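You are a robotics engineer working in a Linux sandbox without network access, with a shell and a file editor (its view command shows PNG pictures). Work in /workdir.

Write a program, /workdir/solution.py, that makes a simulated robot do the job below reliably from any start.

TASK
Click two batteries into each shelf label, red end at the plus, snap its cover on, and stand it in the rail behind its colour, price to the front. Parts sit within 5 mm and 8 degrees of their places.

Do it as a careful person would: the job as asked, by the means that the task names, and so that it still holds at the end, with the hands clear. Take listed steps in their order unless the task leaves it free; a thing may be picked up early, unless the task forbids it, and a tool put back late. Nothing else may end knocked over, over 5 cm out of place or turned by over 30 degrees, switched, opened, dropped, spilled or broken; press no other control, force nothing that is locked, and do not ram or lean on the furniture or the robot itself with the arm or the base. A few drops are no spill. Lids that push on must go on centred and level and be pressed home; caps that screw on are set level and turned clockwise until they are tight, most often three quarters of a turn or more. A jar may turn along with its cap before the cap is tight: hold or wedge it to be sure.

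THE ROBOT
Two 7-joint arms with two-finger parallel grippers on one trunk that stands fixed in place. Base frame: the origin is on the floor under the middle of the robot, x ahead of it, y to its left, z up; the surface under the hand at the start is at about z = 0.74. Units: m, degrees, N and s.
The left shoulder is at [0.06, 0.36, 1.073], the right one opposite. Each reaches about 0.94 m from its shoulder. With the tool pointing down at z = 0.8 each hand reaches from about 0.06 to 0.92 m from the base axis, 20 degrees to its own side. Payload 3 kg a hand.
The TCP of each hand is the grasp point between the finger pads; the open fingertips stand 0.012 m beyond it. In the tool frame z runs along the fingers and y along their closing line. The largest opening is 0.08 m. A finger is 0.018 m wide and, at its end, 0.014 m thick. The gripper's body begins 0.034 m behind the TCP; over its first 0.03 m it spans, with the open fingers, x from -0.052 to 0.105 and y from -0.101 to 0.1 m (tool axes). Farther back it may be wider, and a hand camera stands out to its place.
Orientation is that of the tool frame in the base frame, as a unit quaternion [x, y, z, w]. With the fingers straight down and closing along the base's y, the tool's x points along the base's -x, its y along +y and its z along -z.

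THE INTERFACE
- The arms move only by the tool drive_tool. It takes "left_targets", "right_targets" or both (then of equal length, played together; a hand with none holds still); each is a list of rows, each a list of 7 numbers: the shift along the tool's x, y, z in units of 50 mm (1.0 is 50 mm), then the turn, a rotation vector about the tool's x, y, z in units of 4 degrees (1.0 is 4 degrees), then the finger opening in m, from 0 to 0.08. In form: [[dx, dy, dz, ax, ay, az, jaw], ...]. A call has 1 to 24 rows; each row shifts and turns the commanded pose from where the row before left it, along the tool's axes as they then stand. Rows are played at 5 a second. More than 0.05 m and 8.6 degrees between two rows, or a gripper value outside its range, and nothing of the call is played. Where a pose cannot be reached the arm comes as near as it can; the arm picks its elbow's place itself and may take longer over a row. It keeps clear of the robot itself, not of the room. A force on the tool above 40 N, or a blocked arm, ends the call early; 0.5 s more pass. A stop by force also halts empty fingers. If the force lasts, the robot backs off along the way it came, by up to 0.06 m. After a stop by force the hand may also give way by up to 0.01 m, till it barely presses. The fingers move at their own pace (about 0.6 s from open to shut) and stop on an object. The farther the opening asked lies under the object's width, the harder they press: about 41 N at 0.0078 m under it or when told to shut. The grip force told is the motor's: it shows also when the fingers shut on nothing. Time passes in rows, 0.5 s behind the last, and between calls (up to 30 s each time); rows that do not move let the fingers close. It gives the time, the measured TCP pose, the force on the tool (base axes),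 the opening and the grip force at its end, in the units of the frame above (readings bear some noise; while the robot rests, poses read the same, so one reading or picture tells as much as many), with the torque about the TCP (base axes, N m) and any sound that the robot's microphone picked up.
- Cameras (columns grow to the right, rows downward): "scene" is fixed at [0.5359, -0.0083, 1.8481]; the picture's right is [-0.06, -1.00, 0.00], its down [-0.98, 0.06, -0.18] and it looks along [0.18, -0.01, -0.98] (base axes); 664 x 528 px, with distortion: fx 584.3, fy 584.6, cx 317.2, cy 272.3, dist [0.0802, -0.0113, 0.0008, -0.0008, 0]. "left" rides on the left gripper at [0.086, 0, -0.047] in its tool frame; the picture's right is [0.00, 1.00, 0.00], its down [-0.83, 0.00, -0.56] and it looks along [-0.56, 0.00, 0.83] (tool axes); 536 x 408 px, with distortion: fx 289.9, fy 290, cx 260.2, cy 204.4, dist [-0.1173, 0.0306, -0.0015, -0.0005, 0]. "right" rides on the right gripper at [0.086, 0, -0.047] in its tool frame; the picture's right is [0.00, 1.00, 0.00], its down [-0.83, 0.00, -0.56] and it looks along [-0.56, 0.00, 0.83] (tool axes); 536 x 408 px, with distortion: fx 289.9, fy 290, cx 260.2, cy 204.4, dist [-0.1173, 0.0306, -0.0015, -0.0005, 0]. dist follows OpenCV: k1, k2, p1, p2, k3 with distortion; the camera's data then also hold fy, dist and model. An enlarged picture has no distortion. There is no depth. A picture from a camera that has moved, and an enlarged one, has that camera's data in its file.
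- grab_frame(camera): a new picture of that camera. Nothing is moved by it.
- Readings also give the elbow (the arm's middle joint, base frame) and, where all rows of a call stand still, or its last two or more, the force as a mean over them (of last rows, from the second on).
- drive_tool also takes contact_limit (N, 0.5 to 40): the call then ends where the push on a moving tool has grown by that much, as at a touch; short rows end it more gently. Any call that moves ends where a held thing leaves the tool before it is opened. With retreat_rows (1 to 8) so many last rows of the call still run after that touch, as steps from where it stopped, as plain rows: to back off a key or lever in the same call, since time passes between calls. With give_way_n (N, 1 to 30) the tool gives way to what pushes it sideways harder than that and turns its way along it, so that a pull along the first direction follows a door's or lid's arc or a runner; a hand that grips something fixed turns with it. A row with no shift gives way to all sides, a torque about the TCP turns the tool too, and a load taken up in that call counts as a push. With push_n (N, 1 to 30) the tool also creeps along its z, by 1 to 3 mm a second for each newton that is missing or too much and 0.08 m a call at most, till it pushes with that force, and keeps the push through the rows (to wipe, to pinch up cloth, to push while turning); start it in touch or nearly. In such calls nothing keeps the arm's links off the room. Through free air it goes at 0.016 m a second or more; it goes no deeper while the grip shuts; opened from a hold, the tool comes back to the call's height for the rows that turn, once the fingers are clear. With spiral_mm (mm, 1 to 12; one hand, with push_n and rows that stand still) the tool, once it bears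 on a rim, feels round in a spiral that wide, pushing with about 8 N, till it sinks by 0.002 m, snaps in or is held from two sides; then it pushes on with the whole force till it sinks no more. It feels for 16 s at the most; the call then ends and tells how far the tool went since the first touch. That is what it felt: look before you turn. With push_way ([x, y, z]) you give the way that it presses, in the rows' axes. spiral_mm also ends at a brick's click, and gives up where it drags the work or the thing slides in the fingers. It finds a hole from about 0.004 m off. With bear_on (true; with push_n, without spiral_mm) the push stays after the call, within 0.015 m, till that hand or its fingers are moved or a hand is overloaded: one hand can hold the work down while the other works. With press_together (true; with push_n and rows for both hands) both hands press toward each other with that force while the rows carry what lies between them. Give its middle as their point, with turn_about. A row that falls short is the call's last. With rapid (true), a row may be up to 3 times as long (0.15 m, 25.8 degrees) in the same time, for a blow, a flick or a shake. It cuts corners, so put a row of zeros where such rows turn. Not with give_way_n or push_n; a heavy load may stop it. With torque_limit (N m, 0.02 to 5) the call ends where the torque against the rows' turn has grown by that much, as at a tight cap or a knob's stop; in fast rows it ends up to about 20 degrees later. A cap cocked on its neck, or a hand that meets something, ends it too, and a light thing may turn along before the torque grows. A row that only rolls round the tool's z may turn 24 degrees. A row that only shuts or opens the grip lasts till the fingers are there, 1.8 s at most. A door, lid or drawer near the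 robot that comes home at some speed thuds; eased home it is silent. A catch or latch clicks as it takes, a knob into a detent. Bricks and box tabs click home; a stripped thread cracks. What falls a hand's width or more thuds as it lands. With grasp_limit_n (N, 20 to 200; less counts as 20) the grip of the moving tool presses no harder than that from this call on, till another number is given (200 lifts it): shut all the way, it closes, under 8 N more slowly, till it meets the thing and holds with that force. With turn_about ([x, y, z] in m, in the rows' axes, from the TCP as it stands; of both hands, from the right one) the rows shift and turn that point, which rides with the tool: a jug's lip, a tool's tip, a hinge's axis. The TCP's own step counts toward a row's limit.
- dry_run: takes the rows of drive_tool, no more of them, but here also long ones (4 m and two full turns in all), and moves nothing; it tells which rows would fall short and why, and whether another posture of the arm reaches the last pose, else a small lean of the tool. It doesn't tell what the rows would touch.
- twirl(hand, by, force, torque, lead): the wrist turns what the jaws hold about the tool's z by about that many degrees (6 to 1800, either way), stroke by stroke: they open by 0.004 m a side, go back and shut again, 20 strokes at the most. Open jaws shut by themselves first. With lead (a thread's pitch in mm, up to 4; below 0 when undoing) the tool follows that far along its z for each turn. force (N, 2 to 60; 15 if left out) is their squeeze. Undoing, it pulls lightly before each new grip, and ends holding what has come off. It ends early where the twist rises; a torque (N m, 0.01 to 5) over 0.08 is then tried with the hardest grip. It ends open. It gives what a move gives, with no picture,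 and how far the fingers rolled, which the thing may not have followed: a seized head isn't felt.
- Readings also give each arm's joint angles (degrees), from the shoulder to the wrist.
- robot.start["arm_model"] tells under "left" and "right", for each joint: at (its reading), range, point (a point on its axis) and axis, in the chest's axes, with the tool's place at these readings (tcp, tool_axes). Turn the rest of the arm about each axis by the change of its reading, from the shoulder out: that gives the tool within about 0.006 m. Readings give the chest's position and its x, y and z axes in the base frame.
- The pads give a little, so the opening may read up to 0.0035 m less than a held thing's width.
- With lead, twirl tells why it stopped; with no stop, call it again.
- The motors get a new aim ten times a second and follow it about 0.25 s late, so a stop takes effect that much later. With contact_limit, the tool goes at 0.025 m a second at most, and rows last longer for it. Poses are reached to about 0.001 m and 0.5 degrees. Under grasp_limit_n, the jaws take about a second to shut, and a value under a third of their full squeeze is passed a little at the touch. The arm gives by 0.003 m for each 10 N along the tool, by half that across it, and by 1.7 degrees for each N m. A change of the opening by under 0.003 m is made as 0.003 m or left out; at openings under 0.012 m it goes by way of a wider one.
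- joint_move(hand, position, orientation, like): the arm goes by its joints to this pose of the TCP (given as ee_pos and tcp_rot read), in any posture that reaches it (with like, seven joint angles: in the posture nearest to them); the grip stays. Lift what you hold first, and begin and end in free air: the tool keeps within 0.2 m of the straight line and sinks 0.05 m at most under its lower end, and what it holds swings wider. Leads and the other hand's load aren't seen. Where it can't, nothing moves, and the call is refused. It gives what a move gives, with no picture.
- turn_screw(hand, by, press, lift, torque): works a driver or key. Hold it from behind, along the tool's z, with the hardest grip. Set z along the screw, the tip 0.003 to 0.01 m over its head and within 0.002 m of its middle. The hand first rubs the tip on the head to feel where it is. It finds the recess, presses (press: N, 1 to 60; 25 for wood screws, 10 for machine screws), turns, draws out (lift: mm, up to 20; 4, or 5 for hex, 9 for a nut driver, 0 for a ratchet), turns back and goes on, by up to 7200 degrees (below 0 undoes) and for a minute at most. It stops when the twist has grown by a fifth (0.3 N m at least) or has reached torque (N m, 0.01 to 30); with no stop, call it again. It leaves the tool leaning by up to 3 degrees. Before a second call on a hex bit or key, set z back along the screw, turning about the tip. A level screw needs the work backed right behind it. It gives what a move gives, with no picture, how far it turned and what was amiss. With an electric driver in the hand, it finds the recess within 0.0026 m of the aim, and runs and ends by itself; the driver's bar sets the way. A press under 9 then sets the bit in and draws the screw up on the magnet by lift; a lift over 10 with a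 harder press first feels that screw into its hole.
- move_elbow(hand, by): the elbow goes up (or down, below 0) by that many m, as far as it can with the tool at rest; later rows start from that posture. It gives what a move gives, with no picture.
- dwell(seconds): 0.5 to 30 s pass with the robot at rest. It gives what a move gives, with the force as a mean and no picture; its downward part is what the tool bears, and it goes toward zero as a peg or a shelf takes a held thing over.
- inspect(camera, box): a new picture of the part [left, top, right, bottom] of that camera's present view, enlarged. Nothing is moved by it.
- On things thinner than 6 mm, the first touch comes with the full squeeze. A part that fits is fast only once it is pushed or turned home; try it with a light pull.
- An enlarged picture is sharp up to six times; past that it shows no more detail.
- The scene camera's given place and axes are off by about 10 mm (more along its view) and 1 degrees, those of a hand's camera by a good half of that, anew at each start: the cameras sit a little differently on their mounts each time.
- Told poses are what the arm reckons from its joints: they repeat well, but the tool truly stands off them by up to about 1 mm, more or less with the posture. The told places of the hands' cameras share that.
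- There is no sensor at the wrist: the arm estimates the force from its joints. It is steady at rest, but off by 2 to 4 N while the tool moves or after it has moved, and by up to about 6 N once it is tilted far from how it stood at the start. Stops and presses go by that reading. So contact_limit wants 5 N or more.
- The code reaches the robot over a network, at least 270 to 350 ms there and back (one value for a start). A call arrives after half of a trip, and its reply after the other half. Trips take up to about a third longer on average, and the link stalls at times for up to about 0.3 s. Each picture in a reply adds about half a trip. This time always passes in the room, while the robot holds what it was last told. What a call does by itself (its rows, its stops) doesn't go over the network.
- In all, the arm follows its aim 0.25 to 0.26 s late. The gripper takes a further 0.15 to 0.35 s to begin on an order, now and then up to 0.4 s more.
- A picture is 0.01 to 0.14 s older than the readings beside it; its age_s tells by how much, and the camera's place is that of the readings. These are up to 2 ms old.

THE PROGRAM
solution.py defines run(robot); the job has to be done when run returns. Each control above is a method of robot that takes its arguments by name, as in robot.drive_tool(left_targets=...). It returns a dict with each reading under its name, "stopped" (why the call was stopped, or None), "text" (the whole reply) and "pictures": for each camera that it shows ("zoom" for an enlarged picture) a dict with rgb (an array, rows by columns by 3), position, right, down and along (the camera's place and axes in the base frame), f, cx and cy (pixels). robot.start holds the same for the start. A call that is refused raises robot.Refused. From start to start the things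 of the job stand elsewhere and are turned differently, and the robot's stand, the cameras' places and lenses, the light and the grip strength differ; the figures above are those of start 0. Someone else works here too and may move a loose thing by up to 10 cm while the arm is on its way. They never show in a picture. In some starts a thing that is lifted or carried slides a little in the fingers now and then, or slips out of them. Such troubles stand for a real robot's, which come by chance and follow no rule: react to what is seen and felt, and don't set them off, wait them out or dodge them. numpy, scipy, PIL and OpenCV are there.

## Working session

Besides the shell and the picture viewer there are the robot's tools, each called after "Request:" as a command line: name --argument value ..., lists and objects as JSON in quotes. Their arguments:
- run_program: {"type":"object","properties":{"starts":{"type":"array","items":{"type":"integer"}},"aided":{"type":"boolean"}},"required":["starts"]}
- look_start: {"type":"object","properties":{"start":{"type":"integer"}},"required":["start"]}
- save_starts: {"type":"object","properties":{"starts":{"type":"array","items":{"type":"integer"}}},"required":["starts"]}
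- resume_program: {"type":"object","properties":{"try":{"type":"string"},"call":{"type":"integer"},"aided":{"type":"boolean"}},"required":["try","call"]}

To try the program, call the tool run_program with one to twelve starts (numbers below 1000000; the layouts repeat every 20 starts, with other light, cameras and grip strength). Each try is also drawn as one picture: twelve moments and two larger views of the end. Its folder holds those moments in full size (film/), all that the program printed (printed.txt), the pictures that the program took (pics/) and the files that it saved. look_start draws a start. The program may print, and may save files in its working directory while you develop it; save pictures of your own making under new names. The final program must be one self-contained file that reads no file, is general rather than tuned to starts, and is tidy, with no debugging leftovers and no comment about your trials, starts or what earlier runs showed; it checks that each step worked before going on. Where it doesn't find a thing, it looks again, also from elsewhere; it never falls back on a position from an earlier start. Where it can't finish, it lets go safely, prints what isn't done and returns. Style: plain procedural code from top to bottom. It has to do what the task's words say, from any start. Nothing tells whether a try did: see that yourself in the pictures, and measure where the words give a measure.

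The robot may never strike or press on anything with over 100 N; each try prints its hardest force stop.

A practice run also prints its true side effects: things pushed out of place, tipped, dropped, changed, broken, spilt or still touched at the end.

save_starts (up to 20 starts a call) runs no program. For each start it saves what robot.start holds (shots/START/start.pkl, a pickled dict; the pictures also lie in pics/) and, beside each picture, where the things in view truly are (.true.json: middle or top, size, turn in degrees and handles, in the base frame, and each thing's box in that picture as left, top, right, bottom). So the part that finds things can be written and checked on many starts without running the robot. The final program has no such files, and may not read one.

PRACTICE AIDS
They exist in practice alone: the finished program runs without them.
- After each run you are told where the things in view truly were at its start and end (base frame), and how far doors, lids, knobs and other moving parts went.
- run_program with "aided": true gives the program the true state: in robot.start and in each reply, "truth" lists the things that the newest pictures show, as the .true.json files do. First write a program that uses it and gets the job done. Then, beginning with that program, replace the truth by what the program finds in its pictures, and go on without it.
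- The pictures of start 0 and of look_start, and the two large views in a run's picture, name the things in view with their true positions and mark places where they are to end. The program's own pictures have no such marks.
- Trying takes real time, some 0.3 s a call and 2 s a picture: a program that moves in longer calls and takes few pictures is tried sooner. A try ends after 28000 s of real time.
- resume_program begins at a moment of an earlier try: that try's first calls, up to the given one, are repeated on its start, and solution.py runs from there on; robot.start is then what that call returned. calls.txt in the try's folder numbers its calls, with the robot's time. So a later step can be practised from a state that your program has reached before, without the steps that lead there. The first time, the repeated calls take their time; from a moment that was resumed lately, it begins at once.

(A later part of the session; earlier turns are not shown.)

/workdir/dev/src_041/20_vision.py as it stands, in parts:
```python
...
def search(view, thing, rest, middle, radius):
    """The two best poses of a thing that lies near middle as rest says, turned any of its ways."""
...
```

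```bash
cd /workdir; ls runs/046_start80 | grep -v "^v[0-9]" ; cat > dev/t49.py <<'E'
import glob,re,os,pickle,numpy as np
# where real battery slips ended
for d in sorted(glob.glob('/workdir/runs/0[234]*')):
    if not os.path.exists(d+'/log.txt') or int(os.path.basename(d)[:3])<22: continue
    L=open(d+'/log.txt').read().split('\n')
    for i,l in enumerate(L):
        if 'SETBACK the battery has slipped' in l:
            pre='\n'.join(L[i-4:i])
            if 'INJECT' in pre: continue
            sb=[x for x in L[:i] if 'sight battery' in x][-1]; way=[x for x in L[:i] if '  way ' in x][-1]
            num=lambda s:[float(x) for x in re.findall(r'-?\d+\.?\d*',s)]
            src=num(sb.split('sight battery')[1])[:4]; seat=num(way.split('seat')[1])[:4]
            row=re.search(r'stopped in row (\d+)',pre)
            j=next((k for k in range(i,len(L)) if 'scene board' in L[k]),None)
            if j is None: continue
            bs=[]; k=j+1
            while L[k].startswith('   '):
                if 'battery' in L[k]: bs.append(num(L[k]))
                k+=1
            brd=num(L[j].split('board')[1])
            odd=[b for b in bs if min(abs(b[1]-(brd[2]+brd[3])/2-o) for o in (260,360))>10 or abs(abs(b[3])-90)>10]
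            print(os.path.basename(d),'from',src[:2],src[3],'to',seat[:2],seat[3],'row',row and row.group(1),'x0',brd[0],'->',odd,'thud' if 'thud' in '\n'.join(L[i-1:i+4]) else '')
E
python3 dev/t49.py
```

```text
calls.txt
film
film.png
log.txt
pics
printed.txt
solution.py
028_start26 from [631.9, 109.4] -90.0 to [598.2, -13.7] 180.0 row 5 x0 465.0 -> [[715.6, -245.8, 766.8, -89.2]] 
028_start26 from [551.8, 209.7] -90.0 to [598.8, -11.8] -179.7 row 1 x0 465.0 -> [[577.1, 90.4, 753.0, -104.0], [563.1, 9.4, 760.9, -171.0]] 
028_start26 from [564.3, 11.0] -173.6 to [625.0, -350.0] 150.0 row 3 x0 465.0 -> [[577.0, 89.9, 753.0, -104.7], [621.4, -346.4, 760.9, 150.8]] 
028_start27 from [583.0, 111.0] -90.0 to [535.0, -148.5] 180.0 row 3 x0 415.0 -> [[583.7, 95.5, 761.0, -101.0]] 
033_start30 from [712.7, 260.8] -89.6 to [563.2, -175.8] 179.8 row 4 x0 465.0 -> [[712.8, 243.6, 753.2, -112.8]] 
033_start30 from [706.0, 244.0] -89.1 to [562.9, -176.0] 179.4 row 23 x0 465.0 -> [[554.5, -134.2, 761.2, -165.4]] 
039_start39 from [652.8, 210.8] -90.2 to [678.8, -35.0] 179.4 row 5 x0 565.0 -> [[646.9, 156.9, 760.9, -109.8], [681.2, -50.8, 755.6, 178.9]] 
039_start40 from [652.7, 260.4] -89.7 to [665.0, -73.5] 180.0 row 15 x0 565.0 -> [[634.6, 5.5, 761.3, -159.3]] 
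039_start43 from [712.3, 159.1] 89.9 to [565.0, -198.5] 180.0 row 21 x0 465.0 -> [[605.6, -206.7, 756.7, -169.3]] 
039_start44 from [662.8, 210.3] -90.1 to [509.3, -209.5] 179.7 row 6 x0 415.0 -> [[628.4, 148.5, 761.3, -104.2]] 
039_start45 from [631.9, 210.2] 89.7 to [580.0, -134.9] -179.2 row 10 x0 465.0 -> [[622.5, 59.2, 752.8, 128.3]] 
039_start45 from [625.0, 58.6] 128.4 to [581.7, -134.3] -179.2 row 6 x0 465.0 -> [[607.4, -2.2, 760.7, 144.1], [585.6, -158.7, 752.8, 178.4]] 
041_start46 from [553.0, 211.4] -89.9 to [580.0, -128.5] 180.0 row 12 x0 465.0 -> [[544.0, 28.7, 761.3, -137.9]] 
041_start46 from [547.2, 24.8] -139.2 to [577.8, -129.0] -179.8 row 6 x0 465.0 -> [[566.0, -20.8, 753.3, -150.8]] 
041_start46 from [712.9, 211.2] -89.6 to [565.8, -167.8] 179.7 row 16 x0 465.0 -> [[637.5, -105.6, 753.3, -146.1]] 
041_start54 from [663.5, 310.5] -90.3 to [515.0, -107.1] 179.3 row 6 x0 415.0 -> [[627.5, 246.9, 761.3, -105.0]] 
042_start83 from [633.2, 161.0] -89.7 to [595.5, 46.1] 179.7 row 14 x0 465.0 -> [[555.0, 53.9, 761.8, -163.7]] 
042_start85 from [632.8, 110.0] -90.2 to [595.0, -166.0] 180.0 row 16 x0 465.0 -> [[525.2, -149.9, 761.1, 6.4]] 
042_start85 from [713.1, 108.8] 89.6 to [565.0, -188.5] 180.0 row 12 x0 465.0 -> [[643.0, -69.5, 753.1, 143.3]] 
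042_start93 from [583.1, 259.9] 89.8 to [534.0, -96.6] 179.9 row 15 x0 415.0 -> [[566.2, -2.5, 753.4, 156.1]] 
042_start99 from [732.9, 209.1] 90.0 to [665.1, -51.4] -179.5 row 4 x0 565.0 -> [[730.2, 188.1, 761.3, 77.2]] 
043_start74 from [662.7, 210.0] 89.9 to [545.3, -166.4] -147.7 row 11 x0 415.0 -> [[523.4, -66.2, 761.4, 137.4]] 
043_start75 from [812.6, 160.0] 89.9 to [661.5, -58.5] -179.9 row 4 x0 565.0 -> [[686.2, 52.1, 760.3, 131.4]] 
043_start75 from [689.7, 53.9] 131.3 to [662.1, -58.0] -179.9 row 10 x0 565.0 -> [[730.1, -130.4, 760.3, -152.0]] 
043_start77 from [662.9, 110.9] -89.9 to [514.4, -205.4] -179.6 row 4 x0 415.0 -> [[600.0, 84.4, 761.9, -89.4]] 
043_start80 from [732.8, 160.7] -89.8 to [689.3, 26.0] 179.9 row 12 x0 565.0 -> [[674.3, 48.3, 761.1, -159.6]] 
046_start80 from [813.0, 260.4] -90.1 to [665.0, -78.5] 180.0 row 22 x0 565.0 -> [] thud
```

View /workdir/runs/046_start80/film.png

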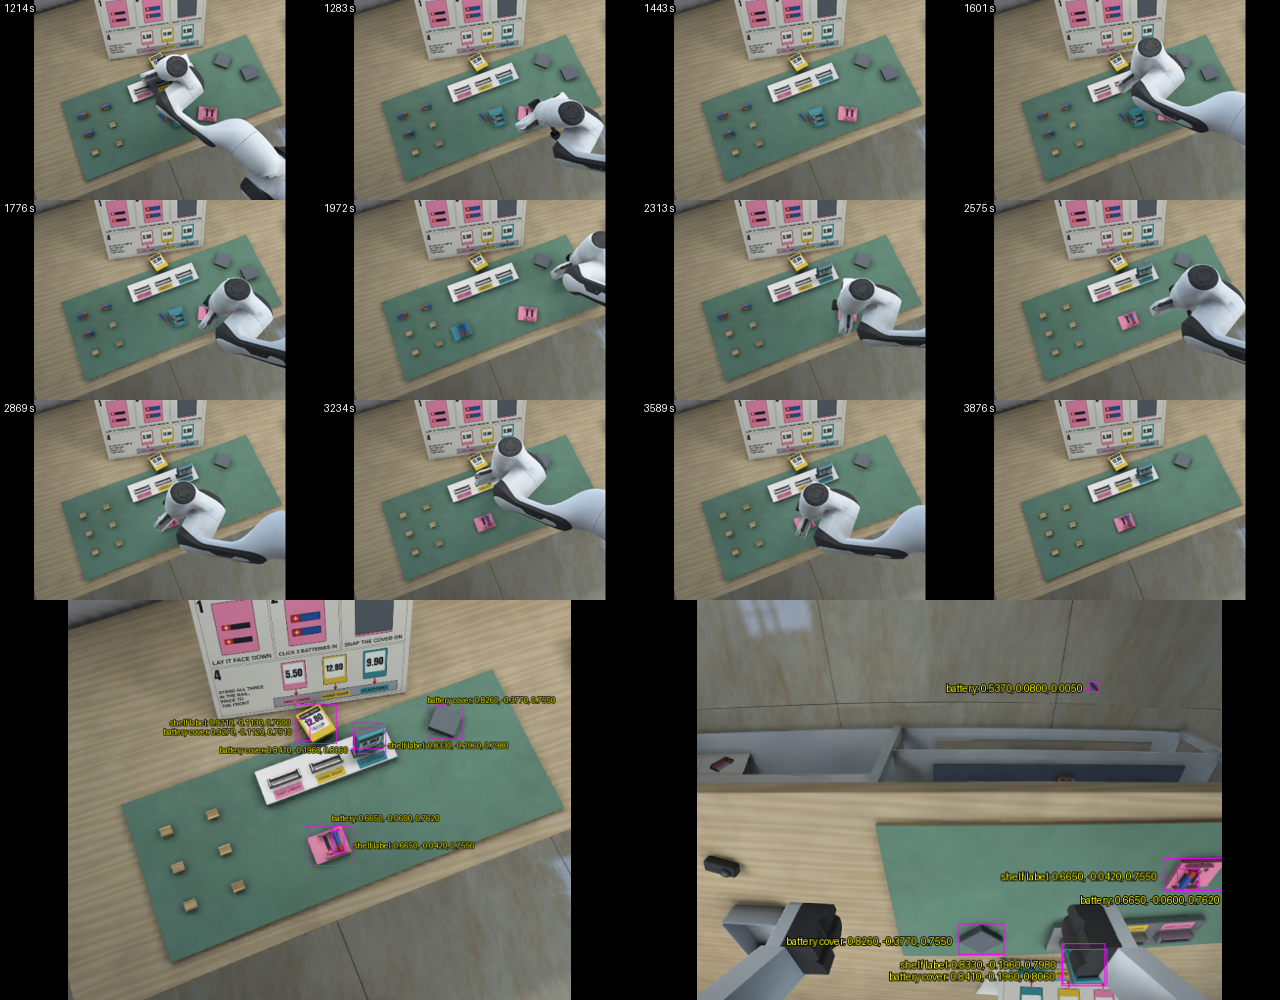

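```bash
cd /workdir; grep -n " 236[01]\.[0-9] s\| 235[3-9]\.[0-9] s\| 236[2-3]\.[0-9] s" runs/046_start80/calls.txt | cut -c1-200; head -3 runs/046_start80/calls.txt
```

```text
1024:1024 2354.3 s drive_tool
1025:1025 2355.8 s drive_tool
1026:1026 2360.8 s drive_tool
1027:1027 2362.4 s drive_tool
1 0.5 s grab_frame
2 1.2 s grab_frame
3 1.8 s grab_frame
```

```bash
cd /workdir; cat > solution.py <<'E'
def run(robot):
    s=robot.start; print(s['left_ee_pos'],s['left_tcp_rot'],s['left_gripper_width'],s['text'][-300:])
    for i in range(3):
        r=robot.grab_frame(camera='left' if i!=1 else 'scene')
        print(r.get('time'),[(t['centre'],t['yaw'],t['tilt']) for t in r['truth'] if t['name']=='battery'])
E
```

```text
(no output)
```

Request:
resume_program --try "046_start80" --call 1026 --aided true

```text
start 80: the program ran to its end; ended at 2375 s after 3 calls; force stops 0; side effects: el cover1 on the floor; el cell0 is still touched; picture: runs/047_start80/film.png
truly, at the start (base frame, m): shelf label middle [0.699, -0.201, 0.755], turned 154.0 degrees; shelf label middle [0.7, 0.026, 0.755], turned 81.0 degrees; shelf label middle [0.686, -0.1, 0.755], turned 90.0 degrees; battery middle [0.813, 0.26, 0.761], turned -90.0 degrees; battery middle [0.813, 0.16, 0.761], turned 90.0 degrees; battery cover middle [0.826, -0.377, 0.755], turned 46.0 degrees; battery middle [0.733, 0.26, 0.761], turned 90.0 degrees; battery middle [0.733, 0.16, 0.761], turned -90.0 degrees; battery cover middle [0.733, -0.46, 0.755], turned -90.0 degrees; battery middle [0.653, 0.26, 0.761], turned -90.0 degrees; battery middle [0.653, 0.16, 0.761], turned 90.0 degrees; battery cover middle [0.643, -0.36, 0.755], turned -90.0 degrees; green kit board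 middle [0.733, -0.1, 0.749], turned -90.0 degrees; label rail middle [0.828, -0.1, 0.761], turned -90.0 degrees
truly, at the end (base frame, m): shelf label middle [0.665, -0.06, 0.761], turned -180.0 degrees; shelf label middle [0.92, -0.113, 0.76], turned 99.0 degrees; shelf label middle [0.89, -0.198, 0.757], turned 86.0 degrees; battery middle [0.631, -0.079, 0.797], turned -180.0 degrees; battery middle [0.813, 0.16, 0.761], turned 90.0 degrees; battery cover middle [0.826, -0.377, 0.755], turned 46.0 degrees; battery middle [0.61, 0.061, 0.753], turned 180.0 degrees; battery cover middle [0.339, -0.077, 0.007], turned 140.0 degrees; battery cover middle [0.927, -0.112, 0.752], turned -81.0 degrees; green kit board middle [0.733, -0.1, 0.749], turned -90.0 degrees; label rail middle [0.828, -0.1, 0.761], turned -90.0 degrees; shelf label leaflet middle [1.063, -0.145, 0.873], turned -102.0 degrees
[0.6301, -0.0797, 0.8095] [1.0, 0.002, 0.0, 0.0] 0.0093 0.0644
right_grip_force: 0.0
right_joint angles: [-28.9, -26.3, 18.7, 157.5, 11.0, 48.3, -19.4]
right_elbow: [0.0118, -0.303, 1.3912]
left joints allow a turn about the tool's z of: [90.0, -280.0]
chest position: [-0.0, -0.0001, 1.0731]
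chest axes: [[1.0, 0.0, 0.0], [0.0, 1.0, 0.0], [0.0, 0.0, 1.0]]
None [([0.631, -0.08, 0.797], -180.0, 11), ([0.813, 0.16, 0.761], 90.0, 11), ([0.61, 0.061, 0.753], 180.0, 11), ([0.668, -0.03, 0.753], -178.0, 146)]
None [([0.631, -0.08, 0.797], -180.0, 11), ([0.813, 0.16, 0.761], 90.0, 11), ([0.61, 0.061, 0.753], 180.0, 11)]
None [([0.631, -0.08, 0.797], -180.0, 11), ([0.813, 0.16, 0.761], 90.0, 11), ([0.61, 0.061, 0.753], 180.0, 11)]
```

```bash
cd /workdir; n=$(grep -n "battery cannot be set down" runs/046_start80/log.txt | head -1 | cut -d: -f1); sed -n "$((n-42)),$((n+12))p" runs/046_start80/log.txt | grep -v "inspect\|tag \[" | sed 's/  */ /g' | cut -c1-200
```

```text
[573 2810s] * joint_move [] None []
[573 2810s] swung right [-29. -26. 19. 158. 11. 48. -19.]
[573 2810s] == survey 
[575 2813s] look 182 left q [ 12. 14. 0. 119. 0. 47. 12.]
[577 2816s] look 183 left q [26. 28. 6. 98. -4. 54. 33.]
[580 2822s] look 184 right q [-17. 18. 33. 117. -13. 48. 24.]
[582 2825s] look 185 right q [-36. 16. 27. 119. -10. 48. -4.]
[582 2825s] scene board [[565.0, 900.0], [-525.0, 325.0]] 
 pink label [664.9 -60.5 747.9 89.2] 
 yellow label [ 912.3 -117.2 756.6 -176.9] 
 teal label [ 823.5 -196.1 797.9 0.4] 
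 battery [679.8 -78.5 758.9 9.5] 
 cover [ 825.2 -376.9 747.9 -43.7]
[582 2825s] == look_closer 
[584 2858s] look 186 right q [ -1. 57. 26. 68. -25. 60. 11.]
[584 2858s] sight yellow label [ 921.1 -113.8 767.5 -171.2 -8.6 179. ] err [-0. -0.8 0.1] trueyaw 99.0 tilt 171 [0.39, 0.88, 0.31, 0.59, 0.3]
[586 2861s] look 187 right q [ 0. 41. 29. 100. -26. 46. 16.]
[586 2861s] sight pink label [666.1 -60. 747.9 88.9 0. -0. ] err [0.1 0. 0.4] trueyaw 179.0 tilt 0 [0.99, 0.99]
[588 2865s] look 188 right q [-15. 55. 21. 70. -20. 58. 9.]
[588 2865s] sight cover [ 826.1 -377.4 747.9 -44.2 -0. 0. ] err [ 0.1 -0.4 -0.1] trueyaw 46.0 tilt 0 [1.0, 1.0]
[590 2868s] look 189 right q [ -1. 42. 29. 98. -26. 48. 16.]
[590 2868s] sight battery [682.2 -77.9 758.2 4.2 15.8 -0.6] err [17.2 1.1 -2.8] trueyaw 179.0 tilt 32 [0.53, 0.88, 0.88, 0.53, 0.53]
[590 2868s] == lay_out battery
[592 2873s] look 190 right q [ 5. 55. 26. 74. -17. 70. 27.]
[592 2873s] sight battery [681.2 -78.9 757.5 0. 13.8 -1.6] err [16.2 0.1 -3.5] trueyaw 179.0 tilt 32 [0.61, 0.89, 0.92, 0.58, 0.53]
[596 2881s] feel short -0.3 off [-0.7 -0.3 0.2 -0.1 -0.1 -0.3] F 0.7
[597 2882s] closed to 0.0096
[597 2882s] closed right battery 0.0096
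[598 2884s] way right margin 0.24 grasp [-15. 0. 10.7 180. 0. 180. ] seat [ 685. -160. 753.2 180. 0. 0. ]
[601 2891s] look 191 right q [ -27. 56. 50. 103. -55. 51. -130.]
[601 2891s] load battery change [0. 0. 0. 0. 0. 0.] [ 649.6 -159. 783.4 179.8 -0.1 0. ] err [-16.4 -0. 0.4] trueyaw 0.0 tilt 33 [0.0] w 0.0093
[605 2898s] * drive_tool ['right_targets'] stopped in row 3 (right hand): the force on the tool changed by as much as was asked; the commanded pose now lies on the row's line, as far along as the tool
[605 2898s] feel short 4.0 off [ 0.8 0.1 -4. -0.1 0.1 -0. ] F 1.3
[605 2898s] !! SETBACK the battery cannot be set down [0.0]
[605 2898s] == recover 
[611 2911s] feel short 1.8 off [-0.5 0.1 -2. 0.3 -0. -0.2] F 7.7
[614 2918s] == survey 
[616 2921s] look 192 left q [ 11. 19. -4. 112. 2. 49. 21.]
[618 2924s] look 193 left q [25. 30. 2. 94. -1. 56. 43.]
[621 2930s] look 194 right q [ -6. 25. 26. 106. -13. 52. 11.]
[623 2933s] look 195 right q [-26. 20. 21. 113. -9. 49. -14.]
[623 2933s] scene board [[565.0, 900.0], [-525.0, 325.0]] 
 pink label [664. -61.5 747.9 90. ] 
 yellow label [ 913.8 -114.8 769.2 -170.6] 
 teal label [ 823.2 -195.9 797.9 0.4] 
```

```bash
cd /workdir; ls dev dev/src; wc -l dev/src/*; cat dev/build.sh
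```

```text
dev:
base.py
build.sh
c13.npy
col.py
cov.pkl
e1.py
ed.py
exp_head.py
exp_slip.py
g1.py
g2.py
g3.py
g4.py
geo.py
hooks.py
kin.py
last.sh
lg.sh
lib.py
lib2.py
mont.py
mount13.npy
o27.npy
pass.pkl
reg.py
res.py
rows.pkl
sol_012.py
sol_021.py
src
src_019
src_021
src_030
src_033
src_039
src_041
t1.py
t10.py
t11.py
t12.py
t13.py
t14.py
t15.py
t16.py
t17.py
t18.py
t19.py
t2.py
t20.py
t21.py
t22.py
t23.py
t24.py
t25.py
t26.py
t27.py
t28.py
t29.py
t3.py
t30.py
t31.py
t32.py
t33.py
t34.py
t35.py
t36.py
t37.py
t38.py
t39.py
t4.py
t40.py
t41.py
t42.py
t43.py
t44.py
t45.py
t46.py
t47.py
t48.py
t49.py
t5.py
t6.py
t7.py
t8.py
t9.py

dev/src:
00_head.py
10_models.py
20_vision.py
30_motion.py
40_scene.py
50_steps.py
  177 dev/src/00_head.py
  127 dev/src/10_models.py
  203 dev/src/20_vision.py
  143 dev/src/30_motion.py
  417 dev/src/40_scene.py
  493 dev/src/50_steps.py
 1560 total
#!/bin/sh
cd /workdir
if [ "$1" = final ]; then cat dev/src/*.py > solution.py; else cat dev/src/*.py dev/hooks.py > solution.py; echo "INJECT = dict(${1})" >> solution.py; fi
python3 -m py_compile solution.py && wc -l solution.py
```

```bash
cd /workdir/dev; cat src/00_head.py src/10_models.py src/20_vision.py
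```

```text
"""Put batteries and covers on three shelf labels and stand them in the rail.

Parts are found by fitting small edge models to the hand cameras' pictures.
A label is laid where both arms reach it; the left hand brings its batteries
and the right hand its cover. The left hand then passes it to the right hand,
which stands it in the pocket behind the tag of its colour.

Lengths are in metres, angles in degrees, and poses are 4 x 4 matrices.
"""
from contextlib import suppress
from itertools import permutations, product

import cv2
import numpy as np
from numpy.linalg import inv, norm
from scipy.optimize import least_squares
from scipy.spatial.transform import Rotation

COLOURS = ("pink", "yellow", "teal")
TONES = COLOURS + ("red", "blue", "grey", "slate", "green")

# A label's frame lies in the middle of its price face: x runs to the bare
# tongue, y to the plus marks and z out of the battery side.
PLATE = (0.076, 0.059, 0.008)
DISPLAY = (-0.033, 0.021), (-0.0246, 0.0246)
BAYS = (-0.0185, 0.0025)
COVER = (0.0537, 0.0586, 0.014)
COVER_X = -0.008
BATTERY_LENGTH = 0.044
BATTERY_RADIUS = 0.00525
RED_FROM = 0.0092         # from the middle of a battery to its red end
BATTERY_REST = 0.0058     # a battery lies this far over its seat before it clicks
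COVER_REST = 0.0015       # the same for a cover
CRADLE_AXIS = 0.0132      # heights over the board
TAG_HEIGHT = 0.0125
POCKET_DEPTH = 0.015
POCKET_X = 0.026          # from the middle of a tag to the middle of its pocket
POCKET_PITCH = 0.095
BOARD_THICKNESS = 0.008
LEAFLET_GAP = 0.035       # the leaflet stands at least this far behind the board
TABLE_TOP = 0.74          # a first guess
ARM_LENGTH = 0.715        # from the shoulder to the wrist, with the elbow almost straight
FINGERTIP = 0.012         # from the TCP to the end of the fingers
WIDEST = 0.08             # opening of the fingers
GAPE = 0.008              # the fingers open this much wider than what they take
RELEASE = 0.005           # and this much to let it go
SQUEEZE = 20              # newtons; the cover's walls are thin
SURE = 0.8                # the share of a model's edges that leaves no doubt,
FOUND = 0.65              # that has to show from close by,
GLIMPSED = 0.55           # and that is worth a closer look
ROUNDS = 24               # how often the scene is looked at anew before giving up


class Record:
    """A bundle of named values."""

    def __init__(self, **fields):
        self.__dict__.update(fields)


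class Setback(Exception):
    """A step did not work out; the scene has to be looked at again."""


S = Record()              # the robot, its hands and what is known of the scene


# ------------------------------------------------------------------ geometry

def frame(x=0.0, y=0.0, z=0.0, yaw=0.0, pitch=0.0, roll=0.0):
    pose = np.eye(4)
    pose[:3, :3] = Rotation.from_euler("ZYX", [yaw, pitch, roll], degrees=True).as_matrix()
    pose[:3, 3] = x, y, z
    return pose


def pointing(x=0.0, y=0.0, z=0.0, spin=0.0, lean=0.0):
    """A tool pose with the fingers down; a lean lowers the camera, which is at -x for no spin."""
    return frame(x, y, z, yaw=spin, pitch=180 - lean)


def nudge(step):
    """The pose of a shift and a rotation vector (radians)."""
    pose = np.eye(4)
    pose[:3, :3] = cv2.Rodrigues(np.array(step[3:], float))[0]
    pose[:3, 3] = step[:3]
    return pose


def difference(first, second):
    """The step that leads from one pose to another, in the axes of the first."""
    between = inv(first) @ second
    return np.r_[between[:3, 3], Rotation.from_matrix(between[:3, :3]).as_rotvec()]


def alike(first, second, shift, turn):
    step = difference(first, second)
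    return norm(step[:3]) < shift and np.degrees(norm(step[3:])) < turn


def carry(pose, points):
    return np.asarray(points) @ pose[:3, :3].T + pose[:3, 3]


def unit(vectors):
    return vectors / np.maximum(norm(vectors, axis=-1, keepdims=True), 1e-12)


def wrap(angle):
    return (angle + 180.0) % 360.0 - 180.0


def heading(vector):
    return np.degrees(np.arctan2(vector[1], vector[0]))


def gap(first, second):
    """How far apart two poses are, seen from above."""
    return norm(first[:2, 3] - second[:2, 3])


def box(xs, ys, zs):
    """A box as its pose and half sizes."""
    spans = np.array([xs, ys, zs], float)
    return frame(*spans.mean(axis=1)), np.abs(spans[:, 1] - spans[:, 0]) / 2


def moved(boxes, pose):
    return [(pose @ place, half) for place, half in boxes]


def grown(boxes, margin):
    return [(place, half + margin) for place, half in boxes]


def clearance(boxes, others):
    """The narrowest gap between two sets of boxes; below 0 they overlap."""
    places = np.array([place for place, _ in others])
    halves = np.array([half for _, half in others])
    narrowest = np.inf
    for place, half in boxes:
        offsets = places[:, :3, 3] - place[:3, 3]
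        turns = np.abs(place[:3, :3].T @ places[:, :3, :3])
        mine = np.abs(offsets @ place[:3, :3]) - half - np.einsum("nij,nj->ni", turns, halves)
        theirs = np.abs(np.einsum("ni,nij->nj", offsets, places[:, :3, :3])) - halves - half @ turns
        narrowest = min(narrowest, np.c_[mine, theirs].max(axis=1).min())
    return narrowest


def hidden(points, eye, boxes):
    """Which points have one of the boxes between them and the eye."""
    result = np.zeros(len(points), bool)
    for place, half in boxes:
        start = (points - place[:3, 3]) @ place[:3, :3]
        ray = (eye - points) @ place[:3, :3] + 1e-12
        near, far = (-half - start) / ray, (half - start) / ray
        enter = np.maximum(np.minimum(near, far).max(axis=1), 0.0)
        result |= enter < np.minimum(np.maximum(near, far).min(axis=1), 1.0)
    return result


def finger_boxes(opening):
    boxes = []
    for side in (-1, 1):
        for half_x, ys, zs in ((0.009, (0.0, 0.014), (-0.007, FINGERTIP)),
                               (0.0095, (0.008, 0.021), (-0.015, -0.007)),
                               (0.0105, (0.012, 0.026), (-0.040, -0.015))):
            boxes.append(box((-half_x, half_x), side * (opening / 2 + np.array(ys)), zs))
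    return boxes


def palm_boxes():
    return [box((-0.025, 0.025), (-0.101, 0.101), (-0.09, -0.034)),
            box((-0.052, 0.105), (-0.025, 0.025), (-0.08, -0.034)),
            box((-0.05, 0.05), (-0.05, 0.05), (-0.25, -0.09))]


# -------------------------------------------------------------------- models
# A model has boxes, which hide things, and points along its edges. An edge
# point shows when its "front" face looks at the camera and its "back" face
# looks away; its tone then lies on the inner side of the edge only.

EDGE = np.dtype([(name, float, 3) for name in ("point", "along", "out", "front", "back")]
                + [("tone", int), ("rounding", float), ("play", float)])


def edge(start, end, out, front, back, tone):
    start, end = np.array(start, float), np.array(end, float)
    count = max(1, int(norm(end - start) / 0.0025))
    points = np.zeros(count, EDGE)
    points["point"] = start + np.outer(np.arange(1, count + 1) / (count + 1), end - start)
    points["along"], points["out"] = unit(end - start), unit(np.array(out, float))
    points["front"], points["back"], points["tone"] = front, back, TONES.index(tone)
    return points


def rectangle(xs, ys):
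    return np.array([(xs[0], ys[0]), (xs[1], ys[0]), (xs[1], ys[1]), (xs[0], ys[1])])


def prism(outline, low, high, tone):
    """The edges of a convex solid of one tone; its outline runs anticlockwise."""
    following = np.roll(outline, -1, axis=0)
    sides = unit(np.cross(np.c_[following - outline, np.zeros(len(outline))], (0, 0, 1)))
    up = np.array([0.0, 0.0, 1.0])
    edges = []
    for a, b, side, next_side in zip(outline, following, sides, np.roll(sides, -1, axis=0)):
        for start, end, other in (((*a, high), (*b, high), up), ((*a, low), (*b, low), -up),
                                  ((*b, low), (*b, high), next_side)):
            edges += [edge(start, end, side + other, side, other, tone),
                      edge(start, end, side + other, other, side, tone)]
    return Record(edges=np.concatenate(edges), boxes=[])


def patch(xs, ys, z, tone, facing=1, hole=False):
    """A printed rectangle of this tone, or a hole in a face of this tone."""
    outline = rectangle(xs, ys)
    normal = np.array([0, 0, facing])
    edges = [edge((*a, z), (*b, z), np.cross((*(b - a), 0), (0, 0, -1 if hole else 1)),
                  normal, -normal, tone)
             for a, b in zip(outline, np.roll(outline, -1, axis=0))]
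    return Record(edges=np.concatenate(edges), boxes=[])


def placed(model, pose):
    edges = model.edges.copy()
    edges["point"] = carry(pose, edges["point"])
    for name in ("along", "out", "front", "back"):
        edges[name] = edges[name] @ pose[:3, :3].T
    return Record(edges=edges, boxes=moved(model.boxes, pose))


def joined(models, boxes=()):
    return Record(edges=np.concatenate([model.edges for model in models]),
                  boxes=[each for model in models for each in model.boxes] + list(boxes))


def slab(size, tone, rounding):
    x, y, top = size[0] / 2 - rounding, size[1] / 2 - rounding, size[2] - rounding
    model = prism(rectangle((-x, x), (-y, y)), rounding, top, tone)
    model.edges["rounding"] = rounding
    model.boxes = grown([box((-x, x), (-y, y), (rounding, top))], 0.6 * rounding)
    return model


def cover_model():
    return slab(COVER, "grey", 0.0005)


def cover_top_model():
    """A lying cover is known by its top; its sides take the tint of what it lies on."""
    x, y = COVER[0] / 2 - 0.0003, COVER[1] / 2 - 0.0003
    top = patch((-x, x), (-y, y), COVER[2], "slate")
    top.edges["play"] = 0.0001
    return joined([top], cover_model().boxes)


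def battery_model():
    """The frame lies in the battery's middle, with x towards the red end."""
    angles = np.radians(np.arange(0, 360, 18))
    ring = 0.985 * BATTERY_RADIUS * np.c_[np.cos(angles), np.sin(angles)]
    end = BATTERY_LENGTH / 2 - 0.0005     # the ends are chamfered
    core = [box((-0.0035, 0.0035), (-0.0035, 0.0035), (0.0002 - end, end - 0.0002))]
    return placed(joined([prism(ring, -end, RED_FROM, "blue"), prism(ring, RED_FROM, end, "red")],
                         core + moved(core, frame(yaw=45))), frame(pitch=90))


def battery_seat(bay):
    return frame(BAYS[bay], 0, PLATE[2] + BATTERY_RADIUS, yaw=90)


def cover_seat():
    return frame(COVER_X, 0, PLATE[2])


def label_model(colour, filled=(), covered=False):
    top = PLATE[2]
    parts = [slab(PLATE, colour, 0.0015), patch(*DISPLAY, 0, colour, facing=-1, hole=True)]
    if covered:
        cover = placed(cover_model(), cover_seat())
        cover.edges["play"] = 0.0004
        return joined(parts + [cover])
    ribs = [box((-0.0325, 0.0165), (side * 0.023, side * 0.027), (top, 0.015))
            for side in (-1, 1)]
    for bay, x in enumerate(BAYS):
        ribs += [box((x + side * 0.0055, x + side * 0.009), (y - 0.003, y + 0.003), (top, 0.0145))
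                 for side in (-1, 1) for y in (-0.0155, 0.0155)]
        if bay in filled:
            parts.append(placed(battery_model(), battery_seat(bay)))
        else:
            strip = (x - 0.004, x + 0.004)
            parts += [patch(strip, (-0.021, 0.021), top, colour, hole=True),
                      patch(strip, (0.008, 0.021), top, "red")]
    return joined(parts, grown(ribs, 0.0004))


def tag_model(colour):
    """The frame lies in the middle of a rail's tag, with x towards its pocket."""
    xs, ys = (-0.010, 0.010), (-0.032, 0.032)
    rail = [box((-0.014, 0.066), (-0.055, 0.055), (-TAG_HEIGHT, -0.001)),
            box((POCKET_X - 0.009, POCKET_X + 0.009), (-0.036, 0.036), (-0.001, POCKET_DEPTH))]
    return joined([patch(xs, ys, 0, colour), patch(xs, ys, 0, "grey", hole=True)], rail)


# -------------------------------------------------------------------- vision

def ramp(values, low, high):
    return np.clip((values - low) / (high - low), 0.0, 1.0)


def tone_maps(rgb):
    """For each pixel, how well it fits each of TONES, from 0 to 1."""
    hue = cv2.cvtColor(rgb, cv2.COLOR_RGB2HSV)[..., 0]
    peak = rgb.max(axis=2) + 6
    strength = (peak - 6 - rgb.min(axis=2)) / peak
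    greenness = (rgb[..., 1] - (rgb[..., 0] + rgb[..., 2]) / 2) / peak
    warmth = (rgb[..., 0] - rgb[..., 2]) / peak
    glare = ramp(peak, 235, 255)          # overexposed colours are paler

    def band(middle, half, weakest):
        inside = 1 - ramp(np.abs(wrap(hue - middle)), half - 3, half + 3)
        return inside * ramp(strength, weakest - 0.05, weakest + 0.05)

    red = band(3, 15, 0.47)
    pink = band(325, 36, 0.22 - 0.15 * glare) * (1 - red)
    grey = (1 - ramp(greenness, 0.08, 0.14)) * (1 - ramp(strength, 0.25, 0.35)) * (1 - pink * glare)
    slate = grey * (1 - ramp(greenness, 0.025, 0.065)) * (1 - ramp(warmth, -0.03, 0.05))
    slate *= ramp(peak / (cv2.dilate(peak * (slate > 0.5), np.ones((17, 17))) + 1), 0.6, 0.8)     # not a shaded side
    return np.dstack([pink, band(55, 15, 0.44 - 0.1 * glare), band(189, 16, 0.30), red,
                      band(228, 22, 0.40), grey, slate, band(138, 35, 0.13) * ramp(greenness, 0.08, 0.14)])


def white_balance(rgb):
    """Channel gains that give the green board its usual tint, if it is in view."""
    smooth = cv2.GaussianBlur(rgb.astype(np.float32), (0, 0), 1.5)
    board = smooth[tone_maps(smooth)[..., TONES.index("green")] > 0.8]
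    if len(board) < 2000:
        return np.ones(3, np.float32)
    tint = np.median(board, axis=0)
    return (np.array([0.735, 1.0, 0.87]) * tint[1] / tint).astype(np.float32)


def camera_pose(picture):
    pose = frame(*picture["position"])
    axes = np.array([picture["right"], picture["down"], picture["along"]]).T
    pose[:3, :3] = Rotation.from_matrix(axes).as_matrix()
    return pose


def make_view(picture, camera, gains, blockers=()):
    rgb = cv2.GaussianBlur(picture["rgb"].astype(np.float32), (0, 0), 0.8)
    rgb *= gains ** (1 - ramp(rgb.max(axis=2, keepdims=True), 235, 252))
    return Record(rgb=rgb, tones=tone_maps(rgb), camera=camera, blockers=list(blockers),
                  f=picture["f"], centre=np.array([picture["cx"], picture["cy"]]),
                  dist=np.array(picture.get("dist", (0, 0))[:2]))


def project(view, points):
    local = (points - view.camera[:3, 3]) @ view.camera[:3, :3]
    flat = local[..., :2] / np.maximum(local[..., 2:], 1e-4)
    spread = np.minimum((flat ** 2).sum(axis=-1, keepdims=True), 2.0)
    return flat * (1 + view.dist[0] * spread + view.dist[1] * spread ** 2) * view.f + view.centre


def in_picture(view, pixels, margin=0):
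    size = np.array(view.rgb.shape[1::-1])
    return ((pixels >= margin) & (pixels <= size - 1 - margin)).all(axis=-1)


def tones_at(view, pixels, tone=slice(None)):
    columns = np.clip(np.rint(pixels[..., 0]), 0, view.rgb.shape[1] - 1).astype(int)
    rows = np.clip(np.rint(pixels[..., 1]), 0, view.rgb.shape[0] - 1).astype(int)
    return view.tones[rows, columns, tone]


def top_view(view, xs, ys, z):
    """The tone maps on a level grid; what the camera does not see is zero."""
    points = np.stack(np.meshgrid(xs, ys, [z], indexing="ij"), axis=-1).reshape(-1, 3)
    pixels = project(view, points)
    seen = in_picture(view, pixels)
    seen[seen] = ~hidden(points[seen], view.camera[:3, 3], view.blockers)
    return (tones_at(view, pixels) * seen[:, None]).reshape(len(xs), len(ys), -1)


def showing_edges(camera, blockers, model, pose):
    """The edge points that show, with their outward directions across the line of sight."""
    eye = carry(inv(pose), camera[:3, 3])
    sight = eye - model.edges["point"]
    edges = model.edges[((sight * model.edges["front"]).sum(axis=1) > 0)
                        & ((sight * model.edges["back"]).sum(axis=1) < 0)]
    across = unit(np.cross(eye - edges["point"], edges["along"]))
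    across *= np.sign((across * edges["out"]).sum(axis=1, keepdims=True))
    edges["point"] += across * edges["rounding"][:, None]
    seen = ~hidden(edges["point"], eye, model.boxes + moved(blockers, inv(pose)))
    return edges[seen], across[seen] @ pose[:3, :3].T


def match_edges(view, model, pose, reach):
    """Look for each edge point in the picture, up to reach from where it should be."""
    edges, across = showing_edges(view.camera, view.blockers, model, pose)
    points = carry(pose, edges["point"])
    pixels = project(view, points)
    inside = in_picture(view, pixels, 6)
    edges, across, points, pixels = edges[inside], across[inside], points[inside], pixels[inside]
    if len(edges) < 8:
        return None
    normals = unit(across @ view.camera[:3, :2])
    scale = view.f / np.median((points - view.camera[:3, 3]) @ view.camera[:3, 2])
    width, span = int(np.clip(0.001 * scale, 3, 7)), int(max(2, reach * scale))

    steps = np.arange(-span - width, span + width) + 0.5
    line = pixels[:, None] + steps[None, :, None] * normals[:, None]
    sums = np.cumsum(np.pad(tones_at(view, line, edges["tone"][:, None]), ((0, 0), (1, 0))), axis=1)
    contrast = (2 * sums[:, width:-width] - sums[:, :-2 * width] - sums[:, 2 * width:]) / width
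    best = (contrast * (1 - 0.3 * np.linspace(-1, 1, 2 * span + 1) ** 2)).argmax(axis=1)
    found = contrast[np.arange(len(best)), best] > 0.3

    # The edge lies where the colour is halfway between those of its two sides.
    offsets = (best - span).astype(float)
    for _ in range(2):
        line = pixels[:, None] + (offsets[:, None] + np.linspace(-width, width, 13))[..., None] * normals[:, None]
        colours = cv2.remap(view.rgb, line.astype(np.float32), None, cv2.INTER_LINEAR,
                            borderMode=cv2.BORDER_REPLICATE)
        inner, outer = colours[:, :3].mean(axis=1), colours[:, -3:].mean(axis=1)
        share = ((colours.mean(axis=1) - outer) * (inner - outer)).sum(axis=1)
        share /= ((inner - outer) ** 2).sum(axis=1) + 1e-6
        offsets += np.clip((share - 0.5) * 2 * width * 13 / 12, -width / 3, width / 3)
    return Record(points=edges["point"], normals=normals, found=found,
                  pixels=pixels + offsets[:, None] * normals,
                  noise=np.maximum(0.6, (0.00025 + edges["play"]) * scale))


def misfit(view, match, pose):
    """How far each matched point lies from its edge, in units of the noise."""
    errors = project(view, carry(pose, match.points)) - match.pixels
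    return (errors * match.normals).sum(axis=1) / match.noise


def softened(errors):
    """Errors for a least squares fit in which outliers count little."""
    return np.sign(errors) * np.sqrt(np.log1p(errors ** 2))


def fit(view, model, guess, shifts, turns, reach=0.004):
    """Fit a model near a guess that is sure to within these shifts and turns (its own axes).

    Returns the pose and the share of its edge points that agree with the picture.
    """
    spread = np.maximum(np.r_[shifts, np.radians(turns)], 1e-6)
    step = np.zeros(6)
    for reach_now in (reach, reach / 2, 0.0015, 0.001):
        match = match_edges(view, model, guess @ nudge(step * spread), reach_now)
        if match is None or match.found.sum() < 8:
            return guess, 0.0
        slack = max(1.0, reach_now / 0.0015)

        def errors(trial):
            off = misfit(view, match, guess @ nudge(trial * spread))[match.found]
            return np.r_[0.5 * softened(off / slack), trial]

        step = least_squares(errors, step, method="lm", xtol=1e-4, ftol=1e-4).x
    pose = guess @ nudge(step * spread)
    return pose, agreement(view, model, pose)


def surest(fits):
    """Of several poses, each with its share, the one that agrees best."""
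    return max(fits, key=lambda found: found[1], default=(None, 0.0))


def agreement(view, model, pose, spared=0.5):
    """The share of edge points that are where they should be; some may be out of sight."""
    match = match_edges(view, model, pose, 0.001)
    if match is None:
        return 0.0
    good = match.found & (np.abs(misfit(view, match, pose)) < 2.5)
    return good.sum() / max(len(good), len(showing_edges(view.camera, [], model, pose)[0]) * (1 - spared))


def search(view, thing, rest, middle, radius):
    """The two best poses of a thing that lies near middle as rest says, turned any of its ways."""
    cell, margin = 0.0015, 50
    reach = int(radius / cell)
    grid = cell * np.arange(-reach - margin, reach + margin + 1)
    eye, level = view.camera[:3, 3], S.board_top + 0.008
    tones = cv2.GaussianBlur(top_view(view, middle[0] + grid, middle[1] + grid, level), (0, 0), 0.8)
    windows = np.lib.stride_tricks.sliding_window_view(tones, (2 * reach + 1,) * 2, axis=(0, 1))
    yaws = np.arange(-thing.turn, thing.turn, 6)
    scores = np.zeros((len(yaws), 2 * reach + 1, 2 * reach + 1))
    for score, yaw in zip(scores, yaws):
        pose = frame(*middle[:2], S.board_top, yaw) @ rest
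        edges, across = showing_edges(view.camera, [], thing.model, pose)
        for sign in (1, -1):
            rays = carry(pose, edges["point"]) - sign * 0.0022 * across - eye
            spots = eye[:2] + rays[:, :2] * (level - eye[2]) / rays[:, 2:] - middle[:2]
            cells = np.clip(np.rint(spots / cell).astype(int) + margin, 0, 2 * margin)
            score += sign * windows[cells[:, 0], cells[:, 1], edges["tone"]].mean(axis=0)
    poses = []
    while len(poses) < 2 and scores.max() > 0.25:
        turn, row, column = np.unravel_index(scores.argmax(), scores.shape)
        poses.append(frame(middle[0] + (row - reach) * cell, middle[1] + (column - reach) * cell,
                           S.board_top, yaws[turn]) @ rest)
        similar = np.abs(wrap(yaws - yaws[turn])) < 25
        scores[similar, max(0, row - 8):row + 9, max(0, column - 8):column + 9] = 0
    return poses
```

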